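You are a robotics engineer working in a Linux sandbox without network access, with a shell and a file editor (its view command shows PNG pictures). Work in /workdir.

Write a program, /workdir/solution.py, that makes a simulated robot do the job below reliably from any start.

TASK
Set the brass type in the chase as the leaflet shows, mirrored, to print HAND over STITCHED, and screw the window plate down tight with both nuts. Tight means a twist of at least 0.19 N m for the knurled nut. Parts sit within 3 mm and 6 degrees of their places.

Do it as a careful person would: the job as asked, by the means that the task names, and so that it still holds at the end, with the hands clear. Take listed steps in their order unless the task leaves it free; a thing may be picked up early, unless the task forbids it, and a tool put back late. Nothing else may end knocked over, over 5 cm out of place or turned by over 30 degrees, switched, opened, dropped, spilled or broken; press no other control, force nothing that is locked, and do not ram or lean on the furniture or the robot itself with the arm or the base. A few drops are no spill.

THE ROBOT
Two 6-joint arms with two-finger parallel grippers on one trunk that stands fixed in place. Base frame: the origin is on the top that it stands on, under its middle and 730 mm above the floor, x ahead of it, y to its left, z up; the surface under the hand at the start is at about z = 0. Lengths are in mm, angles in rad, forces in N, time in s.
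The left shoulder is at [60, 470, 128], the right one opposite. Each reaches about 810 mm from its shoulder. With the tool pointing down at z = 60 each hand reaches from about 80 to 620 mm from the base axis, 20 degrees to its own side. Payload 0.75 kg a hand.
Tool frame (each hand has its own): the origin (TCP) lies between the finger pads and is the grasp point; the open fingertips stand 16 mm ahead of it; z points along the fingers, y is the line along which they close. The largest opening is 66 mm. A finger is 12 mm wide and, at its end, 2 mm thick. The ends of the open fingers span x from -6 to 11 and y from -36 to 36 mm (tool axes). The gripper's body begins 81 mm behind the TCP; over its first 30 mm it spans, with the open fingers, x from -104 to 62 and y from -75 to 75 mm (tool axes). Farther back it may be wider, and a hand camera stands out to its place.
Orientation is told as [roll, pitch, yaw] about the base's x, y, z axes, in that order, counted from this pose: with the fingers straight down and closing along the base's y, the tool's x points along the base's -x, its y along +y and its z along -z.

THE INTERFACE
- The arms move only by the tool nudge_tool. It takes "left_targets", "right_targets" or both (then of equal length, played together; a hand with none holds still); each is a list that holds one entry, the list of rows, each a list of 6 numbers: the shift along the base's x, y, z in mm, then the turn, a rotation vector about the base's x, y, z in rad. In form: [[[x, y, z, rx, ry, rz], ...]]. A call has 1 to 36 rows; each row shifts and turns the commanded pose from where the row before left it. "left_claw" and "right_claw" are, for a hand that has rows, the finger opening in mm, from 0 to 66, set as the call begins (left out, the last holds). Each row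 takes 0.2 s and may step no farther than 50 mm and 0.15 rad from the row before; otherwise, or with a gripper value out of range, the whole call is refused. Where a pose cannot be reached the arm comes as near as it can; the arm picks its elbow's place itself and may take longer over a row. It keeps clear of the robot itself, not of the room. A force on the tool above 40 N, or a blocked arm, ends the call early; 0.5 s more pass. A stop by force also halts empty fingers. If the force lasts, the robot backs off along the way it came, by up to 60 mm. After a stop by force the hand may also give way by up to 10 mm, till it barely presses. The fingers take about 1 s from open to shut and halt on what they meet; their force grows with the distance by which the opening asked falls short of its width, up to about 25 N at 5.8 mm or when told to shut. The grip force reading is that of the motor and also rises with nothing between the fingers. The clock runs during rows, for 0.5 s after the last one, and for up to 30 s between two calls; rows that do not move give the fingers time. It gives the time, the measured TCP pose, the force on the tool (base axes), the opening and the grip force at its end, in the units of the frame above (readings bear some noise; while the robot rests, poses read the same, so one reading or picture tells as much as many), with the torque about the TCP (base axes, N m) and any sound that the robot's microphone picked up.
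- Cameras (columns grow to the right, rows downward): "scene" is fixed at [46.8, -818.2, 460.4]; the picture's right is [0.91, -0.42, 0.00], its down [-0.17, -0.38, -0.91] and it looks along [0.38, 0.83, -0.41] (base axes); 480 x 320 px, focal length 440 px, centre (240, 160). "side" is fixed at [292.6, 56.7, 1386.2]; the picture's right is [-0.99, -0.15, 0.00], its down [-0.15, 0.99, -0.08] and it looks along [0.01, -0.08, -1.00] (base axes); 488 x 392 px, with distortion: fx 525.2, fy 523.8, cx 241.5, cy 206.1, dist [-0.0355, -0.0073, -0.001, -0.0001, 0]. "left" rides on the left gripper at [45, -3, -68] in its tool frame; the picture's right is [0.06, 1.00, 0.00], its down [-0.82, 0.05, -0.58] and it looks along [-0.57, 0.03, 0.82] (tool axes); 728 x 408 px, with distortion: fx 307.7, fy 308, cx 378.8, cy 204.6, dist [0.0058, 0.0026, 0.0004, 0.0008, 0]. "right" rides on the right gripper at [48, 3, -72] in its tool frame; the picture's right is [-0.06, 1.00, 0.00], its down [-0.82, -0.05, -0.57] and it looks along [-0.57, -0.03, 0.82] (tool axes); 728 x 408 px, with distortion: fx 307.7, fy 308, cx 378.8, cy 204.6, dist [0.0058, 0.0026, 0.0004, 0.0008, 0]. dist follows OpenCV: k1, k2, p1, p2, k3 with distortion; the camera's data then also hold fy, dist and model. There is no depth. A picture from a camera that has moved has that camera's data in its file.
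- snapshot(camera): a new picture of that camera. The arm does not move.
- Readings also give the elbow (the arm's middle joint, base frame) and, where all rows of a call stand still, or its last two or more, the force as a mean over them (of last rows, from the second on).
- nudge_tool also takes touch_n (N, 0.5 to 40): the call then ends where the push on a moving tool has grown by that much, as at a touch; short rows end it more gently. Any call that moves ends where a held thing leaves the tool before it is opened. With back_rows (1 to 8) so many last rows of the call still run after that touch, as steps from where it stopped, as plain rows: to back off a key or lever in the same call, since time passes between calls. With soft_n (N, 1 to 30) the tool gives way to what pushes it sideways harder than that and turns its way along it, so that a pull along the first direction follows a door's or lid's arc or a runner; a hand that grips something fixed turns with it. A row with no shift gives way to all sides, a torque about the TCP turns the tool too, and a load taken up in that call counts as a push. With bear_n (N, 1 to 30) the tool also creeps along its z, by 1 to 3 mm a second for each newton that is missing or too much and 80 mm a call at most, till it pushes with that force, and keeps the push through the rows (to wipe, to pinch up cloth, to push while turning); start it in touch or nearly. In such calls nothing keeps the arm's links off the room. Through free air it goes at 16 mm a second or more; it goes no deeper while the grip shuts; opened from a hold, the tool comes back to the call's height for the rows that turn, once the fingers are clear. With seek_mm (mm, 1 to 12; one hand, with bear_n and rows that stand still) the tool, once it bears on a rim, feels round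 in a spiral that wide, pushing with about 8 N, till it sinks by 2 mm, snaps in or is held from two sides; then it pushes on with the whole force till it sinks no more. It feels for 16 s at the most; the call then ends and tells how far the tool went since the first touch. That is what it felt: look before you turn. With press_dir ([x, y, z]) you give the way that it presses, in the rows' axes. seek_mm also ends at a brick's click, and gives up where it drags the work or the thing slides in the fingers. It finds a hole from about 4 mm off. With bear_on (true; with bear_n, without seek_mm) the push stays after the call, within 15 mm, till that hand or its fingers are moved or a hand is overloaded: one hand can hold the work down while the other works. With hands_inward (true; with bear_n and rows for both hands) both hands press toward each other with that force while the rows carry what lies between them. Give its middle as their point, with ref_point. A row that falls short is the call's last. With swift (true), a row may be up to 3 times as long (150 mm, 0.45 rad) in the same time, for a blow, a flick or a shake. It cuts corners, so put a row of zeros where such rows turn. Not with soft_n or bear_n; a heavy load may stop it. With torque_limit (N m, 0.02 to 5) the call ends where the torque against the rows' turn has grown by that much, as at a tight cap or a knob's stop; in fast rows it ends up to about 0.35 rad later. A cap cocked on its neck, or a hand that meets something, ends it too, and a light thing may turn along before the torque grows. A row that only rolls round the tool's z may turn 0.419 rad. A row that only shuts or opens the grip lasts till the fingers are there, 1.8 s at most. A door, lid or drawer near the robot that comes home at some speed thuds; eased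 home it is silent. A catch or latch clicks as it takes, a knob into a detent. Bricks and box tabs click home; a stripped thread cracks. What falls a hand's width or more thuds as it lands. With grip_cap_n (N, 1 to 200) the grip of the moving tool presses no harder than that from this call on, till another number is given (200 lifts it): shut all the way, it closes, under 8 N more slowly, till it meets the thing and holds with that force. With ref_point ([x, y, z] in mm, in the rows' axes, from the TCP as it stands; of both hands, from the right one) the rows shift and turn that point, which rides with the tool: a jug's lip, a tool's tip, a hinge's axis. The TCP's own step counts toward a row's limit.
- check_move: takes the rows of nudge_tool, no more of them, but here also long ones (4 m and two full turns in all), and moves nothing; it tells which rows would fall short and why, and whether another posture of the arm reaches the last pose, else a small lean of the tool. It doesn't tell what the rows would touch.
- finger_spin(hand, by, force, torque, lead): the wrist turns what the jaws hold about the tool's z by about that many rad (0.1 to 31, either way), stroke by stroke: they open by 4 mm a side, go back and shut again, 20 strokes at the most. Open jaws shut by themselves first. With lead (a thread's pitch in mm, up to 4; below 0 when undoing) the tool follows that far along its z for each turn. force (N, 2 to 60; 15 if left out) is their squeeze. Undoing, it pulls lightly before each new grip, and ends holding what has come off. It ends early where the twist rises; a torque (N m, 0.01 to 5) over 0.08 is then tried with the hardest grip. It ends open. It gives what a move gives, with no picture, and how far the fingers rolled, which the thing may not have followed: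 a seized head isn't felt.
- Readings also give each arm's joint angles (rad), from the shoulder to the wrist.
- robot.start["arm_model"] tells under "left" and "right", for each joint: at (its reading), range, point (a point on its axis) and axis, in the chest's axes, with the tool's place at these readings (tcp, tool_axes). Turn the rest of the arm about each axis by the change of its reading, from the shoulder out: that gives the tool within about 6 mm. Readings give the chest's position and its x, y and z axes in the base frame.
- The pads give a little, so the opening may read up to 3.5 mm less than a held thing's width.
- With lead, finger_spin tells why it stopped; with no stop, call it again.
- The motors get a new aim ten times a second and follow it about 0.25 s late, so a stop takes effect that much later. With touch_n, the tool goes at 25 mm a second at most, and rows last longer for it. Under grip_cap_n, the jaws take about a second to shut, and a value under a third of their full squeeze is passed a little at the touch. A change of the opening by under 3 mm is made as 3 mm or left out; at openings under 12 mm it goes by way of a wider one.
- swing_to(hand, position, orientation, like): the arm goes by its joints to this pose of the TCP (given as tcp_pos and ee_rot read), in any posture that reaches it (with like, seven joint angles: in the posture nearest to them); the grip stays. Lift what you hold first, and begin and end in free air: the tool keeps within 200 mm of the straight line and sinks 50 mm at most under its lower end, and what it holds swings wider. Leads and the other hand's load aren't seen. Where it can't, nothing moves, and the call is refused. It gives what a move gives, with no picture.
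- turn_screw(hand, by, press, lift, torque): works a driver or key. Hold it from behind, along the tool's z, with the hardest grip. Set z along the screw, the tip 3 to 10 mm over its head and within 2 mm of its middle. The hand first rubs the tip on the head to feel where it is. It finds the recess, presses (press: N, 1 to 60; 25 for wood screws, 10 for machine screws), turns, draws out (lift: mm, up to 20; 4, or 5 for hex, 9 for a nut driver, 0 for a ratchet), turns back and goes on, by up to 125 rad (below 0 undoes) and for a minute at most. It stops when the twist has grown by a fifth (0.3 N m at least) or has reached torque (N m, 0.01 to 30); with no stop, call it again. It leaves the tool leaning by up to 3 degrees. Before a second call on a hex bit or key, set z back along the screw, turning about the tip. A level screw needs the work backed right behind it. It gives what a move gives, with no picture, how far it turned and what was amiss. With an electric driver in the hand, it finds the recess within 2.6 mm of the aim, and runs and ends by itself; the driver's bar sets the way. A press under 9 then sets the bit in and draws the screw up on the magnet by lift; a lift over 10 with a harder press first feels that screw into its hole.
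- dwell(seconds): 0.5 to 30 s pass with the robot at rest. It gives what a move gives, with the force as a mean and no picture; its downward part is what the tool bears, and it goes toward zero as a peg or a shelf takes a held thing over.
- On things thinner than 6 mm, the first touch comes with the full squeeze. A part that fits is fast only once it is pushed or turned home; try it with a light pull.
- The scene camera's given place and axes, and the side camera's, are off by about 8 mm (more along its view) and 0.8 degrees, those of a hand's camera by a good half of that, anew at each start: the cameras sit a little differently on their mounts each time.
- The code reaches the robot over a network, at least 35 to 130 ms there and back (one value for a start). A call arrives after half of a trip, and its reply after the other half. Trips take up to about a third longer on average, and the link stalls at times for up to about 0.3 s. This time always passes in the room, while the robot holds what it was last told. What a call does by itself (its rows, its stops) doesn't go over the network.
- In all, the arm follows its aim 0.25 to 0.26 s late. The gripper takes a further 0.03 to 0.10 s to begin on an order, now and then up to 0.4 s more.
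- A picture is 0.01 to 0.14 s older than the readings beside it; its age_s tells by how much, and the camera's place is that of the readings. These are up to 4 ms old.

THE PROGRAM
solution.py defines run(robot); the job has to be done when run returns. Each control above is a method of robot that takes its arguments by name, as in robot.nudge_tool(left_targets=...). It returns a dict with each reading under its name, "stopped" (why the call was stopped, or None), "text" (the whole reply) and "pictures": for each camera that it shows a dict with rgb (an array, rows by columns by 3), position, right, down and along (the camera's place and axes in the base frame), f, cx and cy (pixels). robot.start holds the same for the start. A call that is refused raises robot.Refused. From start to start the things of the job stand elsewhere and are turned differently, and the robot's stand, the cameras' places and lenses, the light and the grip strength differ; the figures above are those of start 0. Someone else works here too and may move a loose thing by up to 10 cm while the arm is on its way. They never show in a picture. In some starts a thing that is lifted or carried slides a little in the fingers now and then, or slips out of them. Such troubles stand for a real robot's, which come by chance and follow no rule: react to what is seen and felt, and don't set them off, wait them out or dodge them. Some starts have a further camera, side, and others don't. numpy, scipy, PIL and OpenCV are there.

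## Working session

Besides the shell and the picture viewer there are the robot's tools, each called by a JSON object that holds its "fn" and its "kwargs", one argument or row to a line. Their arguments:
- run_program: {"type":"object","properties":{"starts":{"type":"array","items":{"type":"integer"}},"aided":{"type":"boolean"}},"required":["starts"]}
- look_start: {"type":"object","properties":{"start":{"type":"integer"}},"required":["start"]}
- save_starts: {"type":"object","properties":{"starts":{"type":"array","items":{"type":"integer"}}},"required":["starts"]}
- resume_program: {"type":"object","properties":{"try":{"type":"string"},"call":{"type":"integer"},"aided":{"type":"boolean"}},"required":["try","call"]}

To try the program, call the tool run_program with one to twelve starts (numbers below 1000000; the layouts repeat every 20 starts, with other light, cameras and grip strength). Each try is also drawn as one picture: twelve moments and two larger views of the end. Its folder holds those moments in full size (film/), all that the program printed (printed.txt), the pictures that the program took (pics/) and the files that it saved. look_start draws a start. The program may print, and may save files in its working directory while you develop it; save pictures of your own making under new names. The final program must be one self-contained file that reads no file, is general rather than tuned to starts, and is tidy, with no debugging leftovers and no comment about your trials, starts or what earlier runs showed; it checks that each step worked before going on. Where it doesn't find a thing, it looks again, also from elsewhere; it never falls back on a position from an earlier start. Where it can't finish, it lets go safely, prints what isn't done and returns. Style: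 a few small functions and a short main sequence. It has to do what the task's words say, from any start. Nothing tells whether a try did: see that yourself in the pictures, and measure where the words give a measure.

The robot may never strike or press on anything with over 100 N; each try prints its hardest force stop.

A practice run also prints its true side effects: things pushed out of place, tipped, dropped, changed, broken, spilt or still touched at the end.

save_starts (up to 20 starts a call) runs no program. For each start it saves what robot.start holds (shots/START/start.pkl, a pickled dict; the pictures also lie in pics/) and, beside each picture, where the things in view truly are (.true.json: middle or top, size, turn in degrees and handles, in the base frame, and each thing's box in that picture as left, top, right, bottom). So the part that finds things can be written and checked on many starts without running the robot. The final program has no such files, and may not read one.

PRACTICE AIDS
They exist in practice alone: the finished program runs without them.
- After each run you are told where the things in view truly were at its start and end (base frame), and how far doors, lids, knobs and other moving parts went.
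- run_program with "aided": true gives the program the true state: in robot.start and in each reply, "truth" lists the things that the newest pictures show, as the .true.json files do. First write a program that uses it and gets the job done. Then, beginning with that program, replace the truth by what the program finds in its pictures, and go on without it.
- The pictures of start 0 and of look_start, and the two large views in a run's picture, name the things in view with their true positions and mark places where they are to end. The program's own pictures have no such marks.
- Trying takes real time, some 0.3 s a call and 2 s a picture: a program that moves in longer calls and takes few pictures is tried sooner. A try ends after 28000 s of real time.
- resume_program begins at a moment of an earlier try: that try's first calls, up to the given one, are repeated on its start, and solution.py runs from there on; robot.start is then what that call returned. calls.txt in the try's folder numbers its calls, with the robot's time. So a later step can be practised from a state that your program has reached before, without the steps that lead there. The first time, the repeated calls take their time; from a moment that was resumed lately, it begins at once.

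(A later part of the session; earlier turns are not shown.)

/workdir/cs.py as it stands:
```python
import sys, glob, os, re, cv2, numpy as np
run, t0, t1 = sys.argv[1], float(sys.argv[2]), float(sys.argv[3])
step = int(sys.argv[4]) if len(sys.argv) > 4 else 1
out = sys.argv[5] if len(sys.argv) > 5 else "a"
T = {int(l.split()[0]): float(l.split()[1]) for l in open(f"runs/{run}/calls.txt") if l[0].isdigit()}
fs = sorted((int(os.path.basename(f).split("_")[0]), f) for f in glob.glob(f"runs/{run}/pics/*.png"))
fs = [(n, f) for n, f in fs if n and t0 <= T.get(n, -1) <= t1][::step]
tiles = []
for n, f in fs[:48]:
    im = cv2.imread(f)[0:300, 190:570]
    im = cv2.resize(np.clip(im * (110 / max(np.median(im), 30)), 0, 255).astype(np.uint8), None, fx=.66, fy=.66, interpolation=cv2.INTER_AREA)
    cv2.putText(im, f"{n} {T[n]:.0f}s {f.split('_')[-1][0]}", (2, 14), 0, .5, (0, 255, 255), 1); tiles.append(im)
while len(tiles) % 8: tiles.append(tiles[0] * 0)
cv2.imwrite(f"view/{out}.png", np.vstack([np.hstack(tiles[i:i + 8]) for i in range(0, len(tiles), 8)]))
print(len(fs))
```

View /workdir/view/a.png

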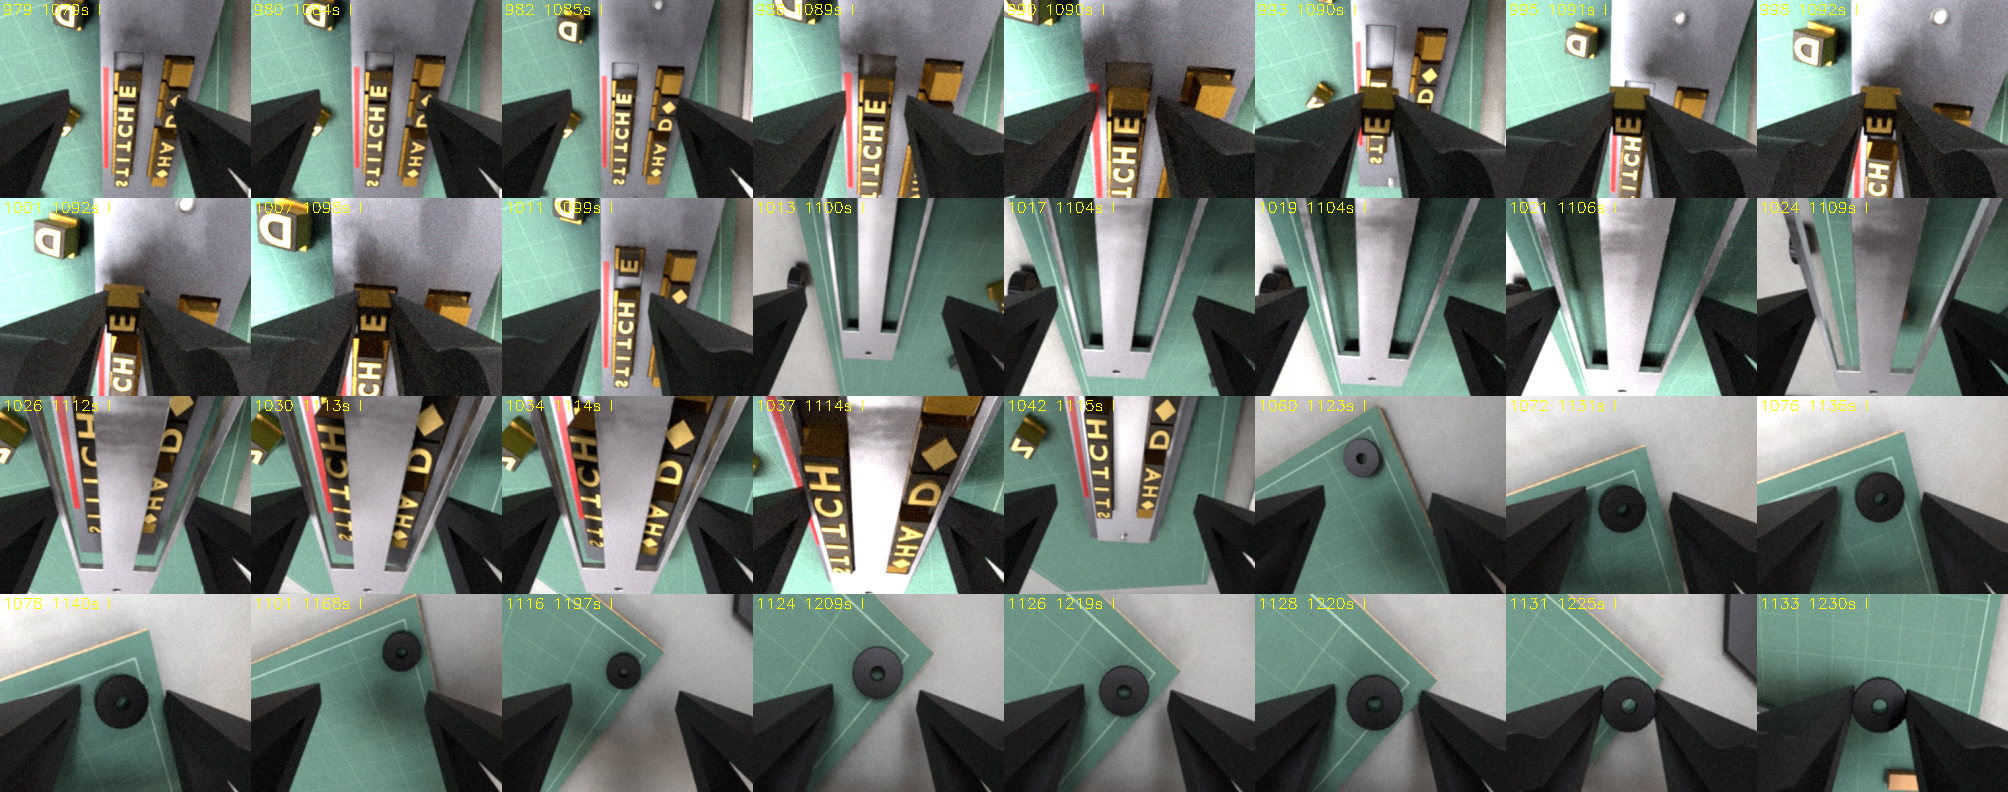

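View /workdir/view/c.png

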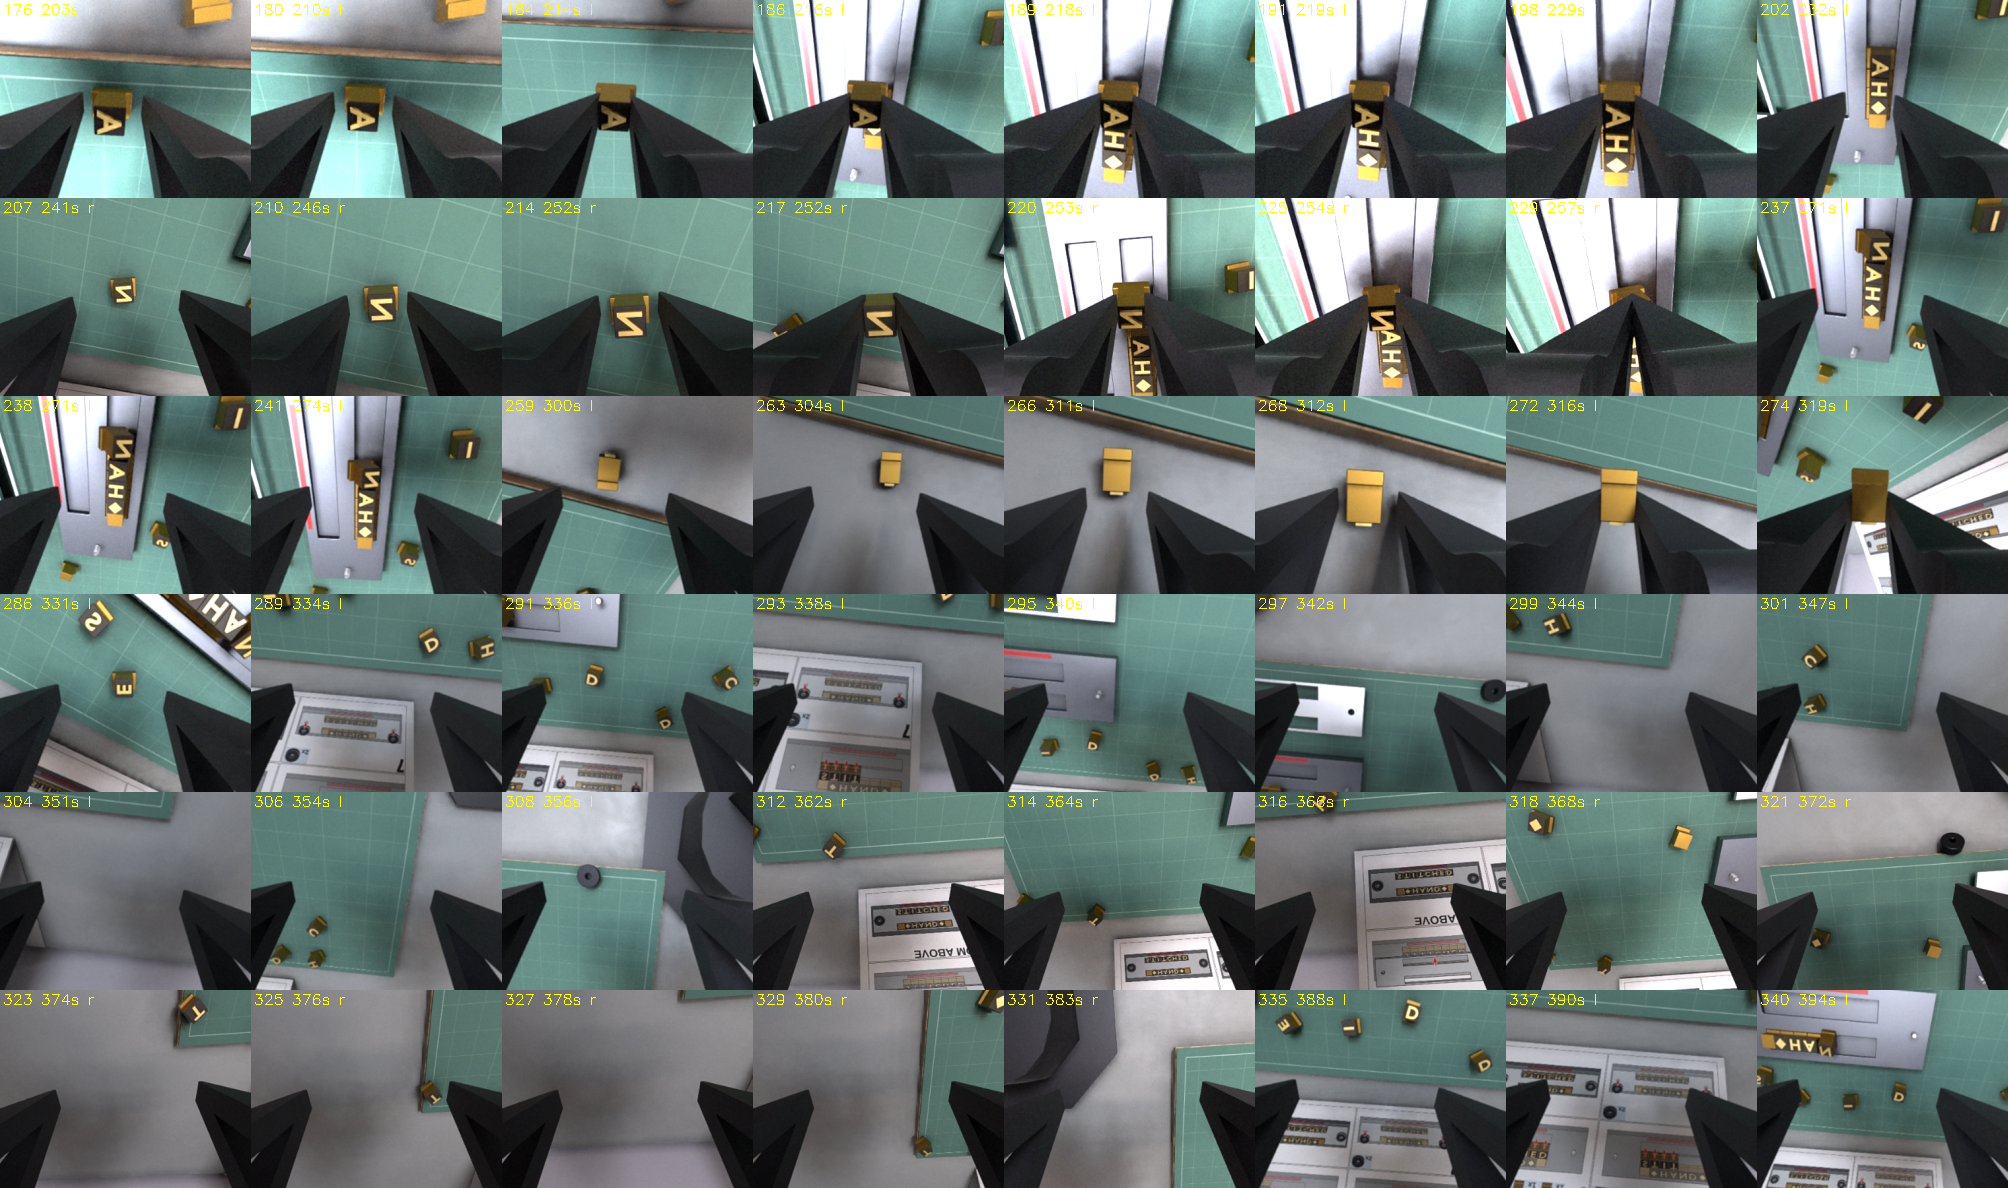

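View /workdir/view/b.png

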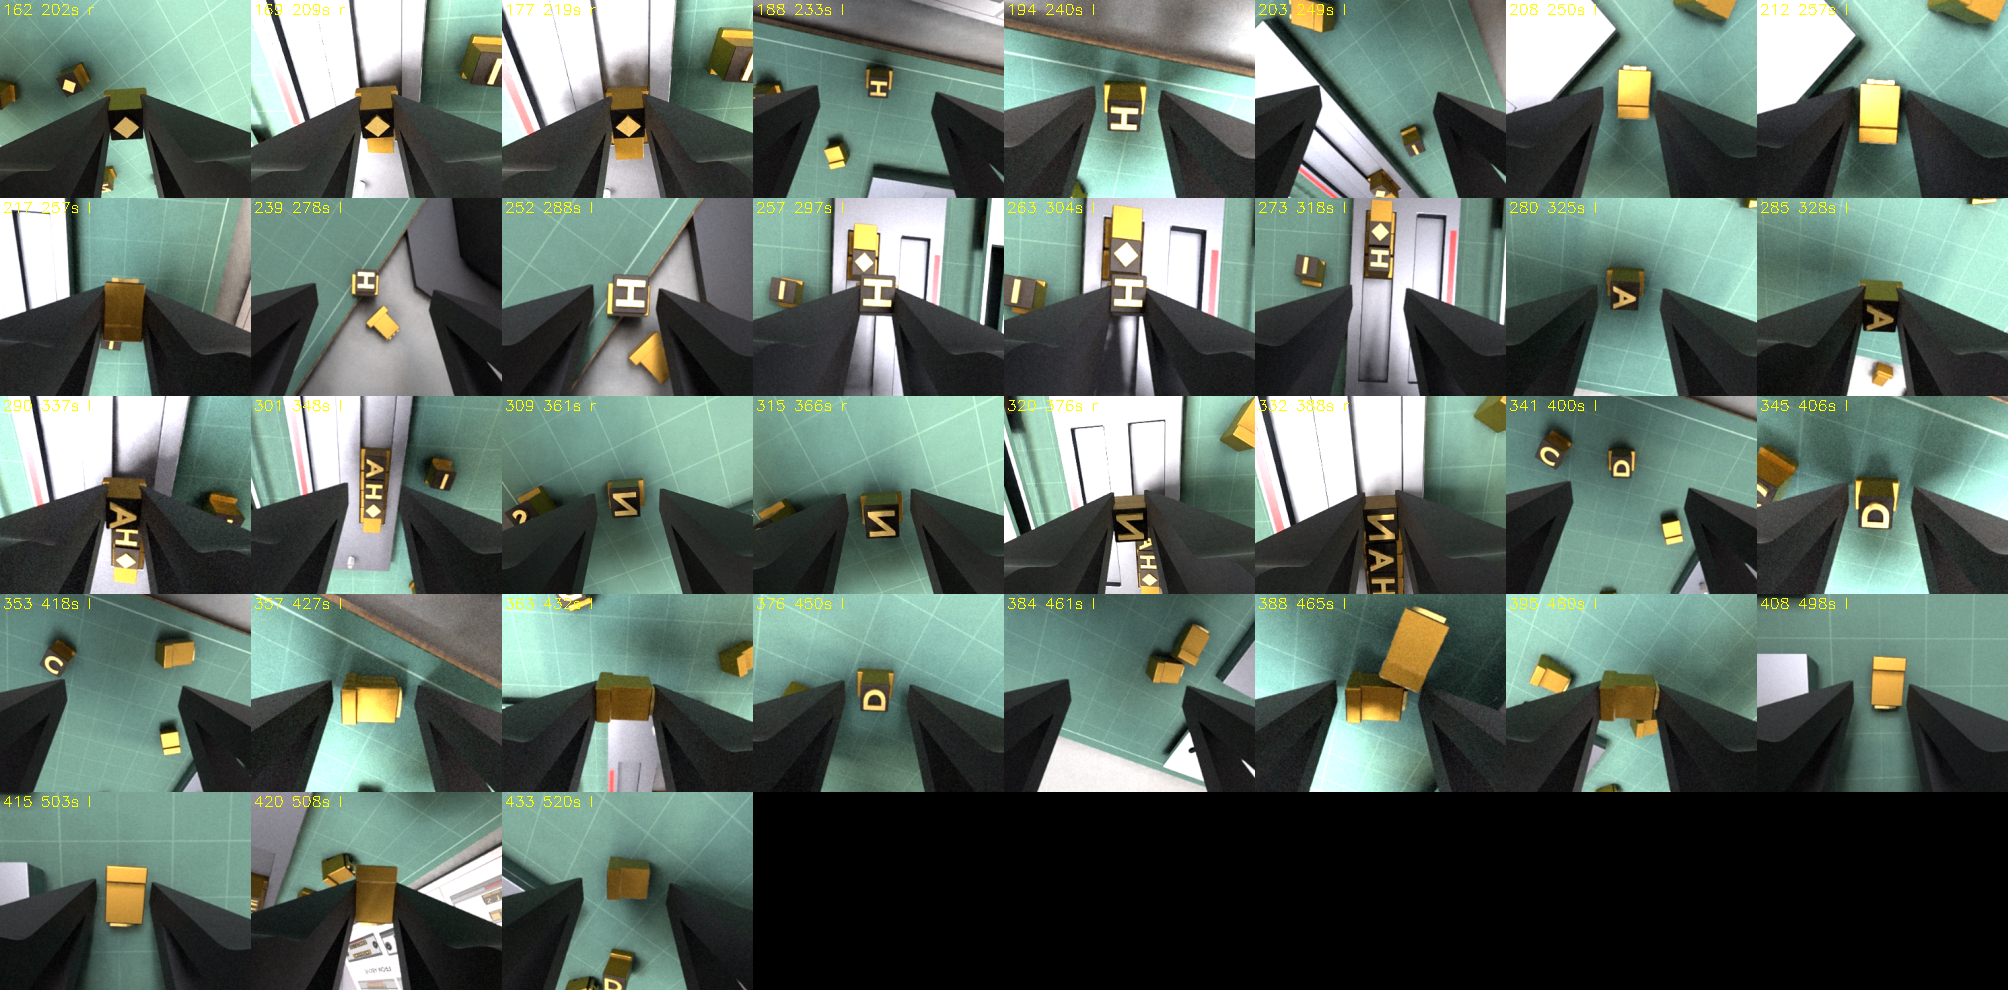

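```bash
cd /workdir && ./py cs.py 051_start82 690 1050 2 a; ./py cs.py 051_start82 1050 1400 2 b; cat src/d_view.py | sed -n 1,156p; cat runs/051_start84/pics/237_left.json
```

```text
32
33


# ---------------------------------------------------------------- pictures

def sample(image, pixels):
    flat = np.asarray(pixels, np.float32).reshape(-1, 2)
    rows = np.zeros((-(-len(flat) // 1024) * 1024 or 1024, 2), np.float32)
    rows[:len(flat)] = flat
    values = cv2.remap(image, rows.reshape(-1, 1024, 2), None, cv2.INTER_LINEAR, borderMode=cv2.BORDER_REPLICATE)
    return values.reshape(len(rows), -1)[:len(flat)].reshape(np.shape(pixels)[:-1] + image.shape[2:])


def camera_pose(picture):
    axes = np.array([picture["right"], picture["down"], picture["along"]]).T
    return frame(rot(rotvec(axes)), picture["position"])


class View:
    """A hand camera's picture, undistorted and colour balanced, with the poses of the camera and the hand."""

    def __init__(self, picture, hand, mount):
        self.focal = np.array([picture["f"], picture.get("fy", picture["f"])])
        self.centre = np.array([picture["cx"], picture["cy"]])
        matrix = np.r_[np.c_[np.diag(self.focal), self.centre], [Z]]
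        rgb = cv2.undistort(picture["rgb"], matrix, np.asarray(picture.get("dist", np.zeros(5)), float))
        rgb = cv2.GaussianBlur(rgb.astype(np.float32), (0, 0), 0.6)
        few = rgb[8:-8:4, 8:-8:4].reshape(-1, 3)
        tint = few / (few.mean(1, keepdims=True) + 1)
        grey = few[(abs(tint[:, 1] - tint[:, ::2].mean(1)) < 0.08) & (abs(tint[:, 0] - tint[:, 2]) < 0.3)].mean(0)
        self.rgb = rgb * np.float32(grey.mean() / grey * 100 / np.median(rgb[8:110:4, 8:-8:4].mean(2)))
        self.size = np.array(rgb.shape[1::-1])
        self.hidden = np.zeros(rgb.shape[:2], np.uint8)
        self.hand, self.pose = hand, hand @ mount

    def hide_fingers(self, opening):
        for side in (-1, 1):
            outer, tip, heel, inner = finger_corners(opening, side)
            ring = self.project(apply(self.hand, [outer + Y * side * 300, outer, tip, heel, 2.3 * inner - 1.3 * heel]))
            self.hide(np.vstack([ring, [ring[-1, 0], 2000], [ring[0, 0], 2000]]))
        return self

    def hide(self, ring):
        ring = ring.round().astype(np.int32)
        cv2.polylines(cv2.fillPoly(self.hidden, [ring], 1), [ring], True, 1, 5)

    def silhouette(self, thing):
        return cv2.convexHull(self.project(corners(thing)).astype(np.float32))[:, 0]

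    @property
    def eye(self):
        return self.pose[:3, 3]

    def project(self, points):
        local = apply(inv(self.pose), points)
        return local[..., :2] / np.maximum(local[..., 2:], 1) * self.focal + self.centre

    def rays(self, pixels):
        flat = (np.asarray(pixels, float) - self.centre) / self.focal
        return unit(np.concatenate([flat, np.ones_like(flat[..., :1])], -1) @ self.pose[:3, :3].T)

    def on_level(self, pixels, z):
        rays = self.rays(pixels)
        return self.eye + rays * (z - self.eye[2]) / np.minimum(rays[..., 2:], -0.05)

    def shows(self, pixels):
        inside = ((pixels > (9, 6)) & (pixels < self.size - 9)).all(-1)
        return inside & (sample(self.hidden, pixels) == 0)

    def mat(self, points):
        """For each point: 1 where the green mat shows, -1 where something else does, 0 where nothing does."""
        pixels = self.project(points)
        colour = sample(self.rgb, pixels)
        return np.where(colour[..., 1] > 1.2 * colour[..., 0], 1, -1) * self.shows(pixels)


def expected_edges(view, shape, pose, others, hidden_too=False):
    """The shape's points that should show as edges, with the picture's normal and colour channel for each."""
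    local = np.vstack([np.pad(shape.edges, ((0, 0), (0, 2))), shape.marks])
    if not hidden_too:
        local = local[view.shows(view.project(apply(pose, local[:, :3])))]
    points, ways, facing = apply(pose, local[:, :3]), local[:, 3:6] @ pose[:3, :3].T, local[:, 7]
    pixels, distance = view.project(points), norm(points - view.eye)
    normals = unit(view.project(points + 0.2 * ways) - pixels) @ [[0, -1], [1, 0]]
    rays = view.rays(np.vstack([pixels + 0.7 * normals, pixels - 0.7 * normals, pixels]))
    depth, material = (a.reshape(3, -1) for a in cast(view.eye, rays, [(shape, pose), *others]))
    contrast = LEVELS[material[0]] - LEVELS[material[1]]
    channel = (contrast != 0).argmax(1)
    sign = np.sign(contrast[np.arange(len(points)), channel]) * (abs(depth[:2] - distance).min(0) < 4)
    sign = np.where(facing, facing * ((view.eye - points) @ pose[:3, 2]) > 0.25 * distance, sign)
    keep = (sign != 0) & (depth[2] > distance - 0.3)
    return local[keep, :3], (normals * sign[:, None])[keep], np.where(facing, local[:, 6], channel)[keep].astype(int)


def find_edges(view, pixels, normals, channel, span):
    """Offset along each normal of the clearest step in colour within the span, and whether it is one."""
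    offsets = np.arange(-span - 1, span + 1.01, 0.5)
    sideways = normals @ [[0, 1], [-1, 0]]
    spots = pixels[:, None] + normals[:, None] * offsets[:, None]
    colour = np.mean([sample(view.rgb, spots + s * sideways[:, None]) for s in (-1.5, 0, 1.5)], 0)
    profile = np.einsum("nkc,nc->nk", colour, CHANNELS[channel])
    rise, middles = profile[:, 3:] - profile[:, :-3], (offsets[3:] + offsets[:-3]) / 2
    best = np.clip((rise * (1 - 0.4 * (middles / (span + 1)) ** 2)).argmax(1), 1, len(middles) - 2)
    a, b, c = (rise[np.arange(len(best)), best + k] for k in (-1, 0, 1))
    offset = middles[best] + 0.25 * np.clip((a - c) / np.minimum(a - 2 * b + c, -1e-6), -2, 2)
    strong = b > 3 + 0.04 * colour.mean((1, 2))
    return offset, strong & view.shows(pixels + normals * offset[:, None])


def fit(view, shape, guess, spread, others=(), spans=(5, 3, 2, 2), axes=np.eye(3)):
    """Move the shape onto its edges in the picture. The spread is that of the guess, along and about the axes.

    Returns the pose, the share of the expected edge points that were found, and their number.
    """
    pose, stiffness = guess, np.kron(np.eye(2), axes) / spread @ (np.kron(np.eye(2), axes) / spread).T
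    for span in spans:
        local, normals, channel = expected_edges(view, shape, pose, others)
        if len(local) < 12:
            return pose, 0.0, 0
        pixels = view.project(apply(pose, local))
        offset, valid = find_edges(view, pixels, normals, channel, span)
        targets = pixels + normals * offset[:, None]
        for scale in (span / 2, span / 4, span / 5):
            points = apply(pose, local)
            pixels = view.project(points)
            error = ((targets - pixels) * normals).sum(1)
            slope = np.stack([((view.project(points + 0.1 * a) - pixels) * normals).sum(1) for a in (X, Y, Z)], 1) * 10
            jacobian = np.c_[slope, np.cross(points - pose[:3, 3], slope)]
            weighted = jacobian.T * (valid / (1 + (error / scale) ** 2) / max(1, scale) ** 2)
            pull = weighted @ error + stiffness @ between(pose, guess)
            pose = moved(pose, np.linalg.solve(weighted @ jacobian + stiffness, pull))
    found = valid & (abs(error) < np.maximum(0.8, shape.play * view.focal[0] / norm(points - view.eye)))
    return pose, found.mean(), found.sum()


def search(view, shape, guess, reach, step, turns=(0,), others=()):
    """The few poses, within reach of the guess along the base's axes and at one of the turns, with the best edges."""
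    local, normals, channel = expected_edges(view, shape, guess, others, hidden_too=True)
    shifts = grid(*[np.linspace(-r, r, 2 * round(r / step) + 1) for r in reach])
    near = view.shows(view.project(apply(guess, local) + grid(*[[-r, r] for r in reach])[:, None])).any(0)
    groups = [np.flatnonzero(near & (np.arctan2(*normals.T) % PI // (PI / 6) == k)) for k in range(6)]
    some = np.concatenate([group[::len(group) // 60 + 1] for group in groups])
    if not len(some):
        return [guess]
    blur = 0.5 * step * view.focal[0] / norm(guess[:3, 3] - view.eye)
    colours, scores, best = cv2.GaussianBlur(view.rgb, (0, 0), blur), [], []
    poses = [moved(guess, np.r_[0, 0, 0, 0, 0, angle]) for angle in turns]
    for pose in poses:
        pixels = view.project(apply(pose, local[some]) + shifts[:, None])
        rise = sample(colours, pixels + 1.3 * blur * normals[some]) - sample(colours, pixels - 1.3 * blur * normals[some])
        scores.append((np.clip((rise * CHANNELS[channel[some]]).sum(-1), -8, 10) * view.shows(pixels)).sum(1))
    scores, ray = np.array(scores), unit(guess[:3, 3] - view.eye)
    for _ in range(4):
        angle, k = np.unravel_index(scores.argmax(), scores.shape)
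        best.append(shift(*shifts[k]) @ poses[angle])
        scores[:, norm(np.cross(shifts - shifts[k], ray)) < 2.5 * step] = -np.inf
    return best
{"position": [275.1, 94.1, 180.9], "right": [0.9981, 0.0553, -0.0277], "down": [0.0608, -0.7965, 0.6016], "along": [0.0113, -0.6021, -0.7984], "f": 307.7, "cx": 378.8, "cy": 204.6, "fy": 308.0, "dist": [0.0058, 0.0026, 0.0004, 0.0008, 0], "model": "radial", "age_s": 0.033}
```

View /workdir/view/a.png

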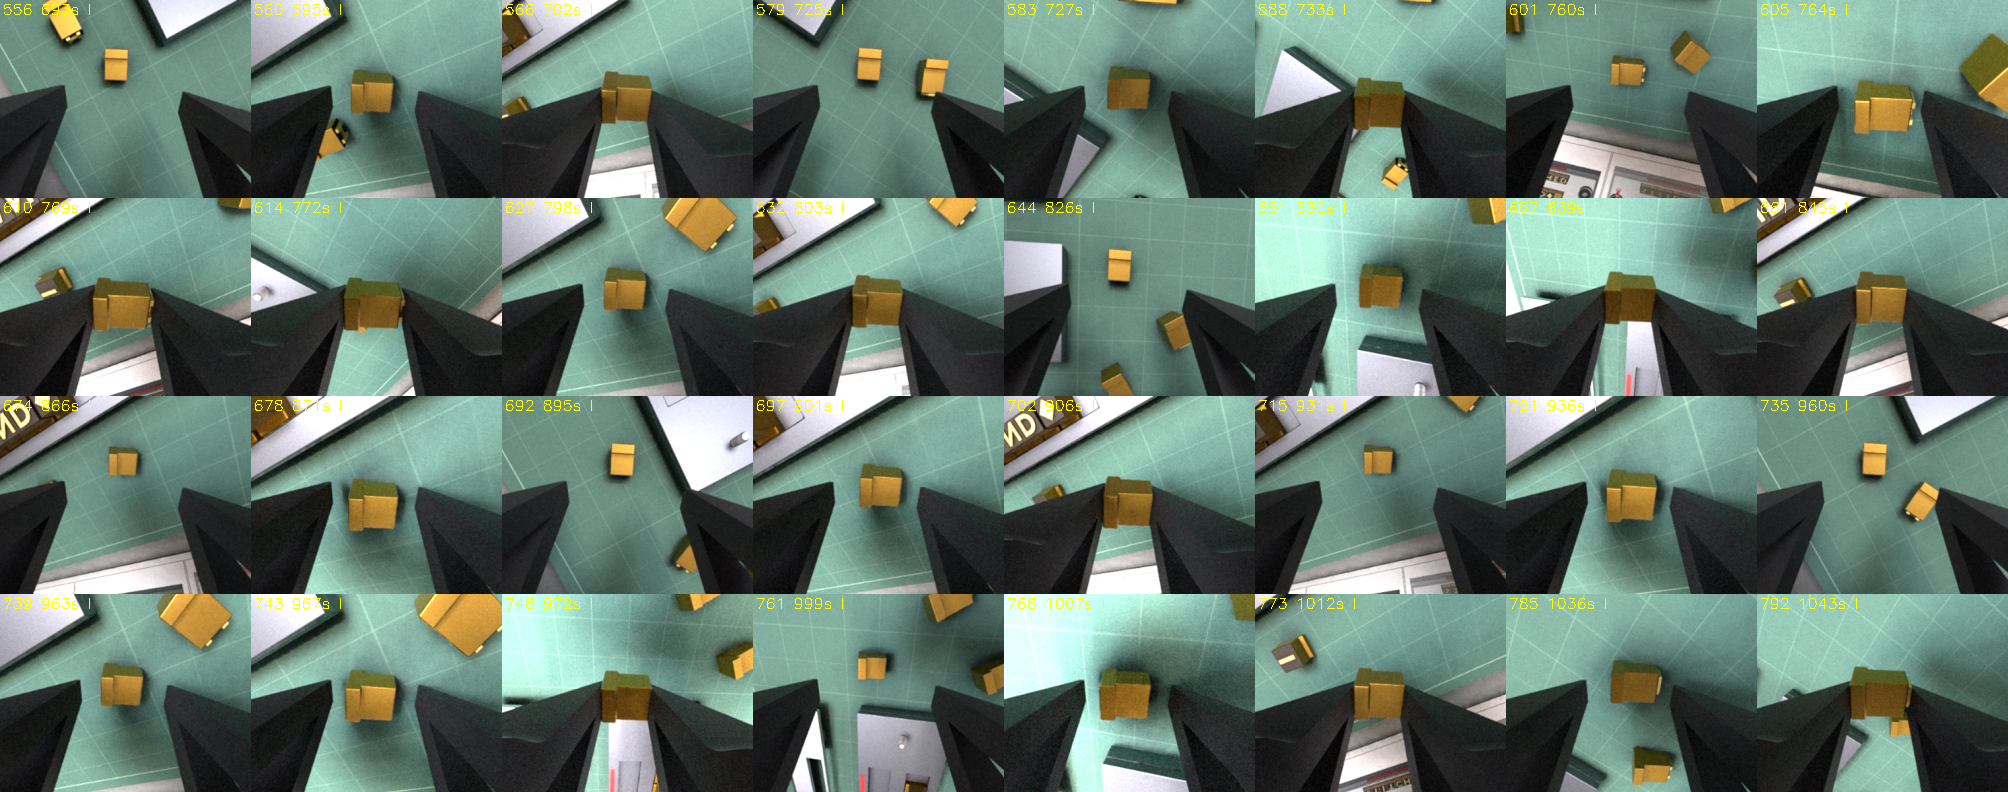

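View /workdir/view/b.png

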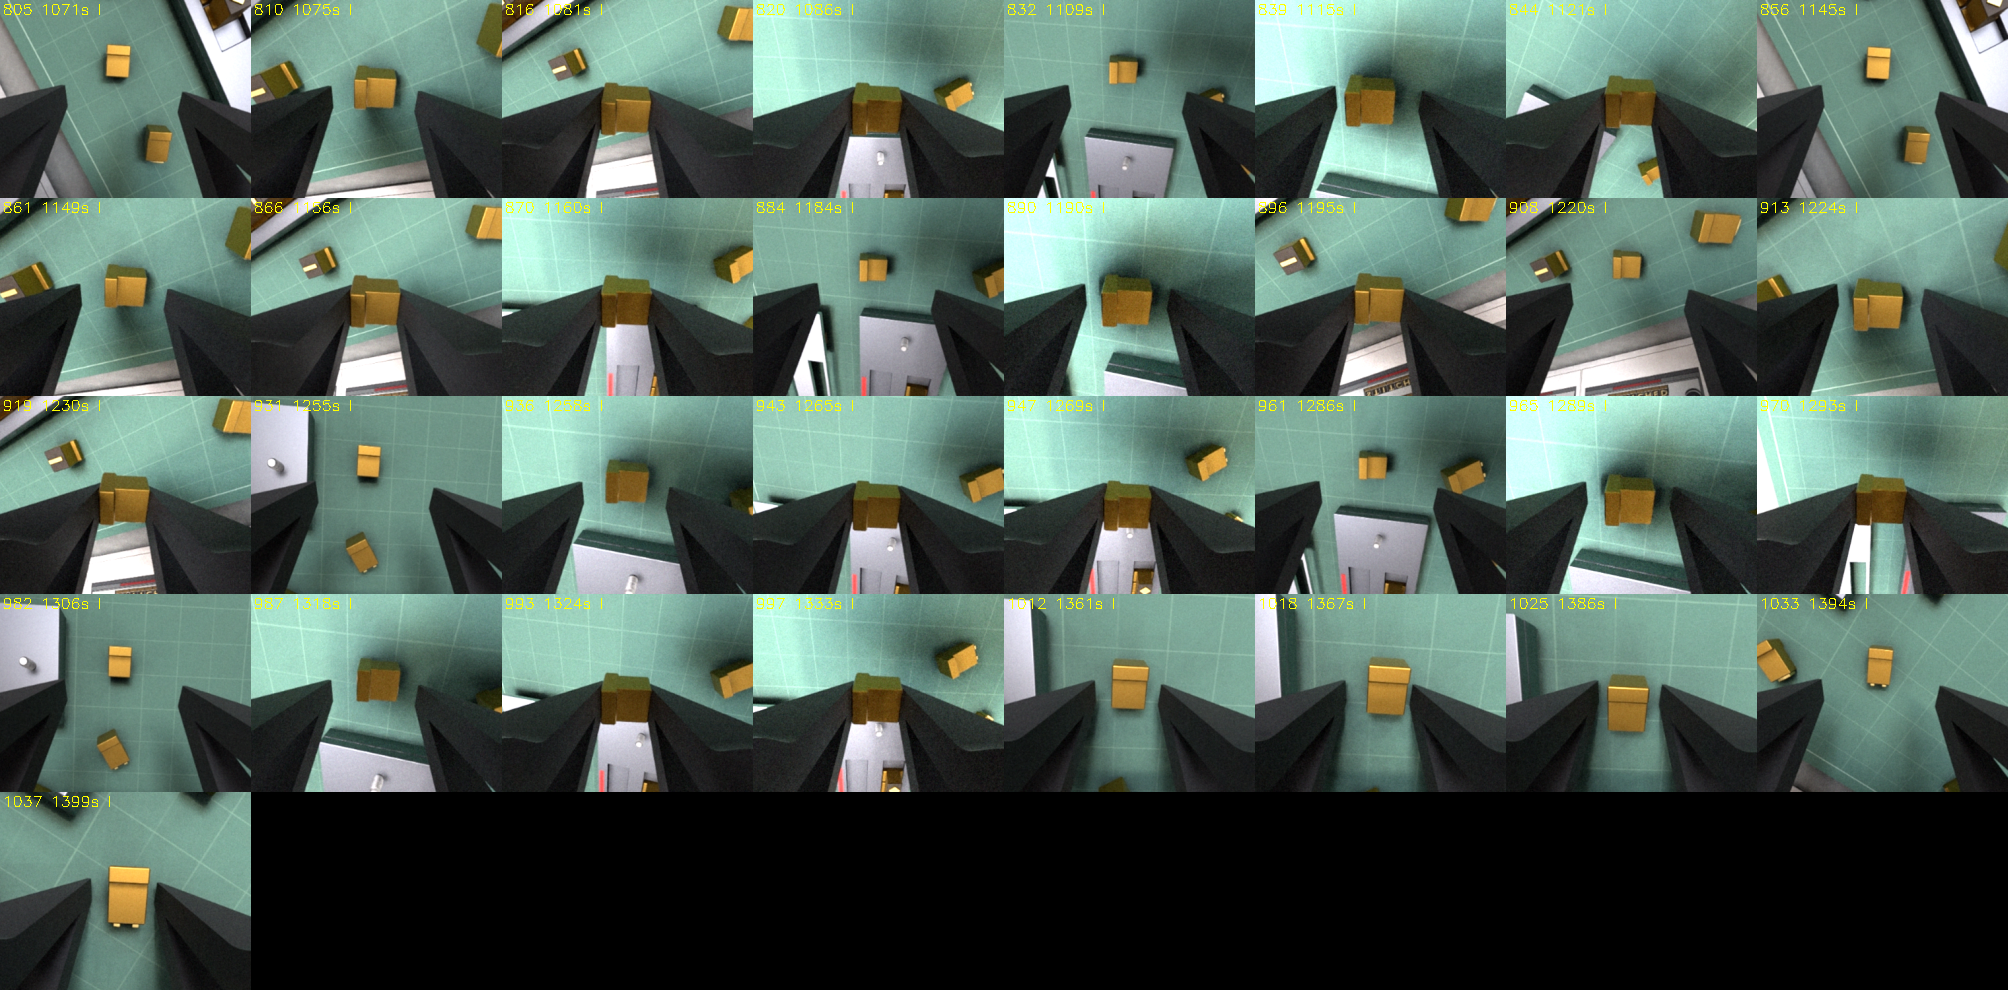

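{"fn": "save_starts", "kwargs": {
  "starts": [76,82,84]
}}

```text
shots/76: start.pkl, pics/000_scene.true.json, pics/000_right.true.json, pics/000_left.true.json, pics/000_side.true.json
shots/82: start.pkl, pics/000_scene.true.json, pics/000_right.true.json, pics/000_left.true.json, pics/000_side.true.json
shots/84: start.pkl, pics/000_scene.true.json, pics/000_right.true.json, pics/000_left.true.json, pics/000_side.true.json
```

```bash
cd /workdir && cat dev.py p3.py py; ls -d runs/04[4-7]* | tr '\n' ' '; grep -c "FALLEN IN" runs/047*/trace.txt
```

```text
import glob,pickle,time
for _f in sorted(glob.glob('/workdir/src/[a-w]_*.py')): exec(compile(open(_f).read(),_f,'exec'))
np.set_printoptions(precision=2,suppress=True,linewidth=190)
def show(im): return np.clip(255*(np.maximum(im[...,::-1],0)/230.)**0.7,0,255).astype(np.uint8)
def draw(v,bodies,box=None,sc=4,others=()):
    if box is None:
        c=v.project(bodies[0][1][:3,3]).astype(int); box=(c[0]-45,c[1]-45,c[0]+45,c[1]+45)
    x0,y0,x1,y1=box; im=cv2.copyMakeBorder(show(v.rgb),300,300,300,300,0)[max(0,y0+300):y1+300,max(0,x0+300):x1+300]
    if im.shape[:2]!=(y1-y0,x1-x0): im=np.zeros((y1-y0,x1-x0,3),np.uint8)
    im=cv2.resize(im,None,fx=sc,fy=sc,interpolation=cv2.INTER_CUBIC)
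    for i,(sh,p) in enumerate(bodies):
        l,n,ch=expected_edges(v,sh,p,[b for j,b in enumerate(bodies) if j!=i]+list(others))
        for u,c in zip((v.project(apply(p,l))-[x0,y0]+.5)*sc-.5,ch): cv2.circle(im,tuple((u*16).astype(int)),16 if sc>1.5 else 8,[(255,255,0),(255,0,0),(0,255,255),(0,255,0),(0,0,255)][c],-1,cv2.LINE_AA,4)
    return im
def sheet(ims,cols,out='view/a.png'):
    ims=list(ims);H=max(i.shape[0] for i in ims);W=max(i.shape[1] for i in ims)
    ims=[cv2.copyMakeBorder(i,0,H-i.shape[0],0,W-i.shape[1],0) for i in ims]
    while len(ims)%cols: ims.append(ims[0]*0)
    cv2.imwrite(out,np.vstack([np.hstack(ims[i:i+cols]) for i in range(0,len(ims),cols)]))
def label(im,t): cv2.putText(im,str(t),(3,14),0,0.5,(255,255,255),3); cv2.putText(im,str(t),(3,14),0,0.5,(0,0,0),1); return im
def read_hand(r,h): return frame(Rotation.from_euler('xyz',r[h+'_ee_rot']).as_matrix(),r[h+'_tcp_pos'])
def old_views(s):
    L=pickle.load(open(f'runs/006_start{s}/log.pkl','rb')); st=L[0]['o']; out=[]; M={}
    given={h:inv(read_hand(st,h))@camera_pose(st['pictures'][h]) for h in HANDS}
    for l in L:
        if l['kind']=='snap' and l['tag']=='op66':
            h=l['h']; p=l['o']['pictures'][h]; M[h],q=find_mount(View(p,camera_pose(p)@inv(given[h]),given[h]),l['rd'][h+'_opening'])
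    for l in L:
        if l['kind']=='snap':
            h=l['h']; p=l['o']['pictures'][h]; v=View(p,camera_pose(p)@inv(given[h]),M[h]).hide_fingers(l['rd'][h+'_opening']); v.tag=l['tag']; v.h=h; out.append(v)
    return st,out,M
def tname(n): return '_' if 'blank' in n else '*' if 'loz' in n else n[7].upper()
def d6(a,b):
    m=inv(a)@b; return np.r_[m[:3,3],np.degrees(rotvec(m))]
class Views:
    def __init__(s,run):
        d=(glob.glob(f'/workdir/runs/{run}/') or glob.glob(f'/workdir/runs/{run}*/'))[0]; s.L=pickle.load(open(d+'log.pkl','rb'))
        s.fs=sorted((f for f in glob.glob(d+'pics/*.png') if not f.split('/')[-1].startswith('000')),key=lambda f:int(f.split('/')[-1].split('_')[0])); s.fs=s.fs[max(0,len(s.fs)-s.L[-1]['snap']-1):]
    def __len__(s): return len(s.L)
    def __getitem__(s,i):
        l=s.L[i]; v=View({**l['pic'],'rgb':cv2.imdecode(l['pic']['rgb'],1) if l['pic']['rgb'] is not None else np.ascontiguousarray(cv2.imread(s.fs[l['snap']])[...,::-1])},l['hand'],l['mount']).hide_fingers(l['op']); v.tag=l['tag']; v.h=l['h']; v.op=l['op']; v.l=l; return v
from dev import *
import types
def bench_from(run, k):
    s=int(run.split('start')[1]); st=pickle.load(open(f'shots/{s%20}/start.pkl','rb')); robot=types.SimpleNamespace(start=st,check_move=lambda **k:dict(text='every row is in reach')); b=Bench(robot)
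    S=pickle.load(open(f'runs/{run}/states.pkl','rb'))[k]
    b.chase,b.count,b.free,b.green=S['chase'],S['count'],S['free'],S['green']; b.things=[Thing(*t) for t in S['things']]; b.arm=b.arms[0]; return b
if __name__=='__main__':
 for run in ['030_start%d'%k for k in (0,1,2,5,9,12,13,16,19)]:
  for count in (17,18):
    b=bench_from(run,-1); b.count=count; b.things=[]
    t=turned_over(Thing(NUT,b.chase@SEATS[count]@shift(z=1),1)); txt=''
    for k in range(4):
        g=choose_grip(b,t); b.forget(t)
        if g is None: txt+='NOGRIP'; break
        b.arm=g.arm; txt+=' %s d%d(%.1f) z%.2f'%(g.arm.hand[0],g.direct,g.cost,t.pose[2,2])
        if g.direct and stands(t): break
        c,h,t=resting_place(b,g)
        if t is None: txt+='NOROOM'; break
        txt+=' [%.1f %s]'%(c,t.pose[:2,3].round())
        b.things.append(t)
    print(run,count,txt)
#!/bin/bash
cd /workdir; PYTHONPATH=/workdir:$PYTHONPATH exec python3 "$@"
runs/044_start40 runs/044_start41 runs/044_start42 runs/044_start43 runs/044_start44 runs/044_start45 runs/044_start46 runs/044_start47 runs/044_start48 runs/044_start49 runs/044_start50 runs/044_start51 runs/045_start52 runs/045_start53 runs/045_start54 runs/045_start55 runs/045_start56 runs/045_start57 runs/045_start58 runs/045_start59 runs/045_start60 runs/045_start61 runs/045_start62 runs/045_start63 runs/046_start0 runs/046_start1 runs/046_start10 runs/046_start12 runs/046_start15 runs/046_start16 runs/046_start18 runs/046_start3 runs/046_start4 runs/046_start6 runs/046_start8 runs/046_start9 runs/047_start0 runs/047_start12 runs/047_start16 runs/047_start4 runs/047_start8 runs/047_start9 runs/047_start0/trace.txt:8
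runs/047_start12/trace.txt:7
runs/047_start16/trace.txt:5
runs/047_start4/trace.txt:10
runs/047_start8/trace.txt:9
runs/047_start9/trace.txt:8
```

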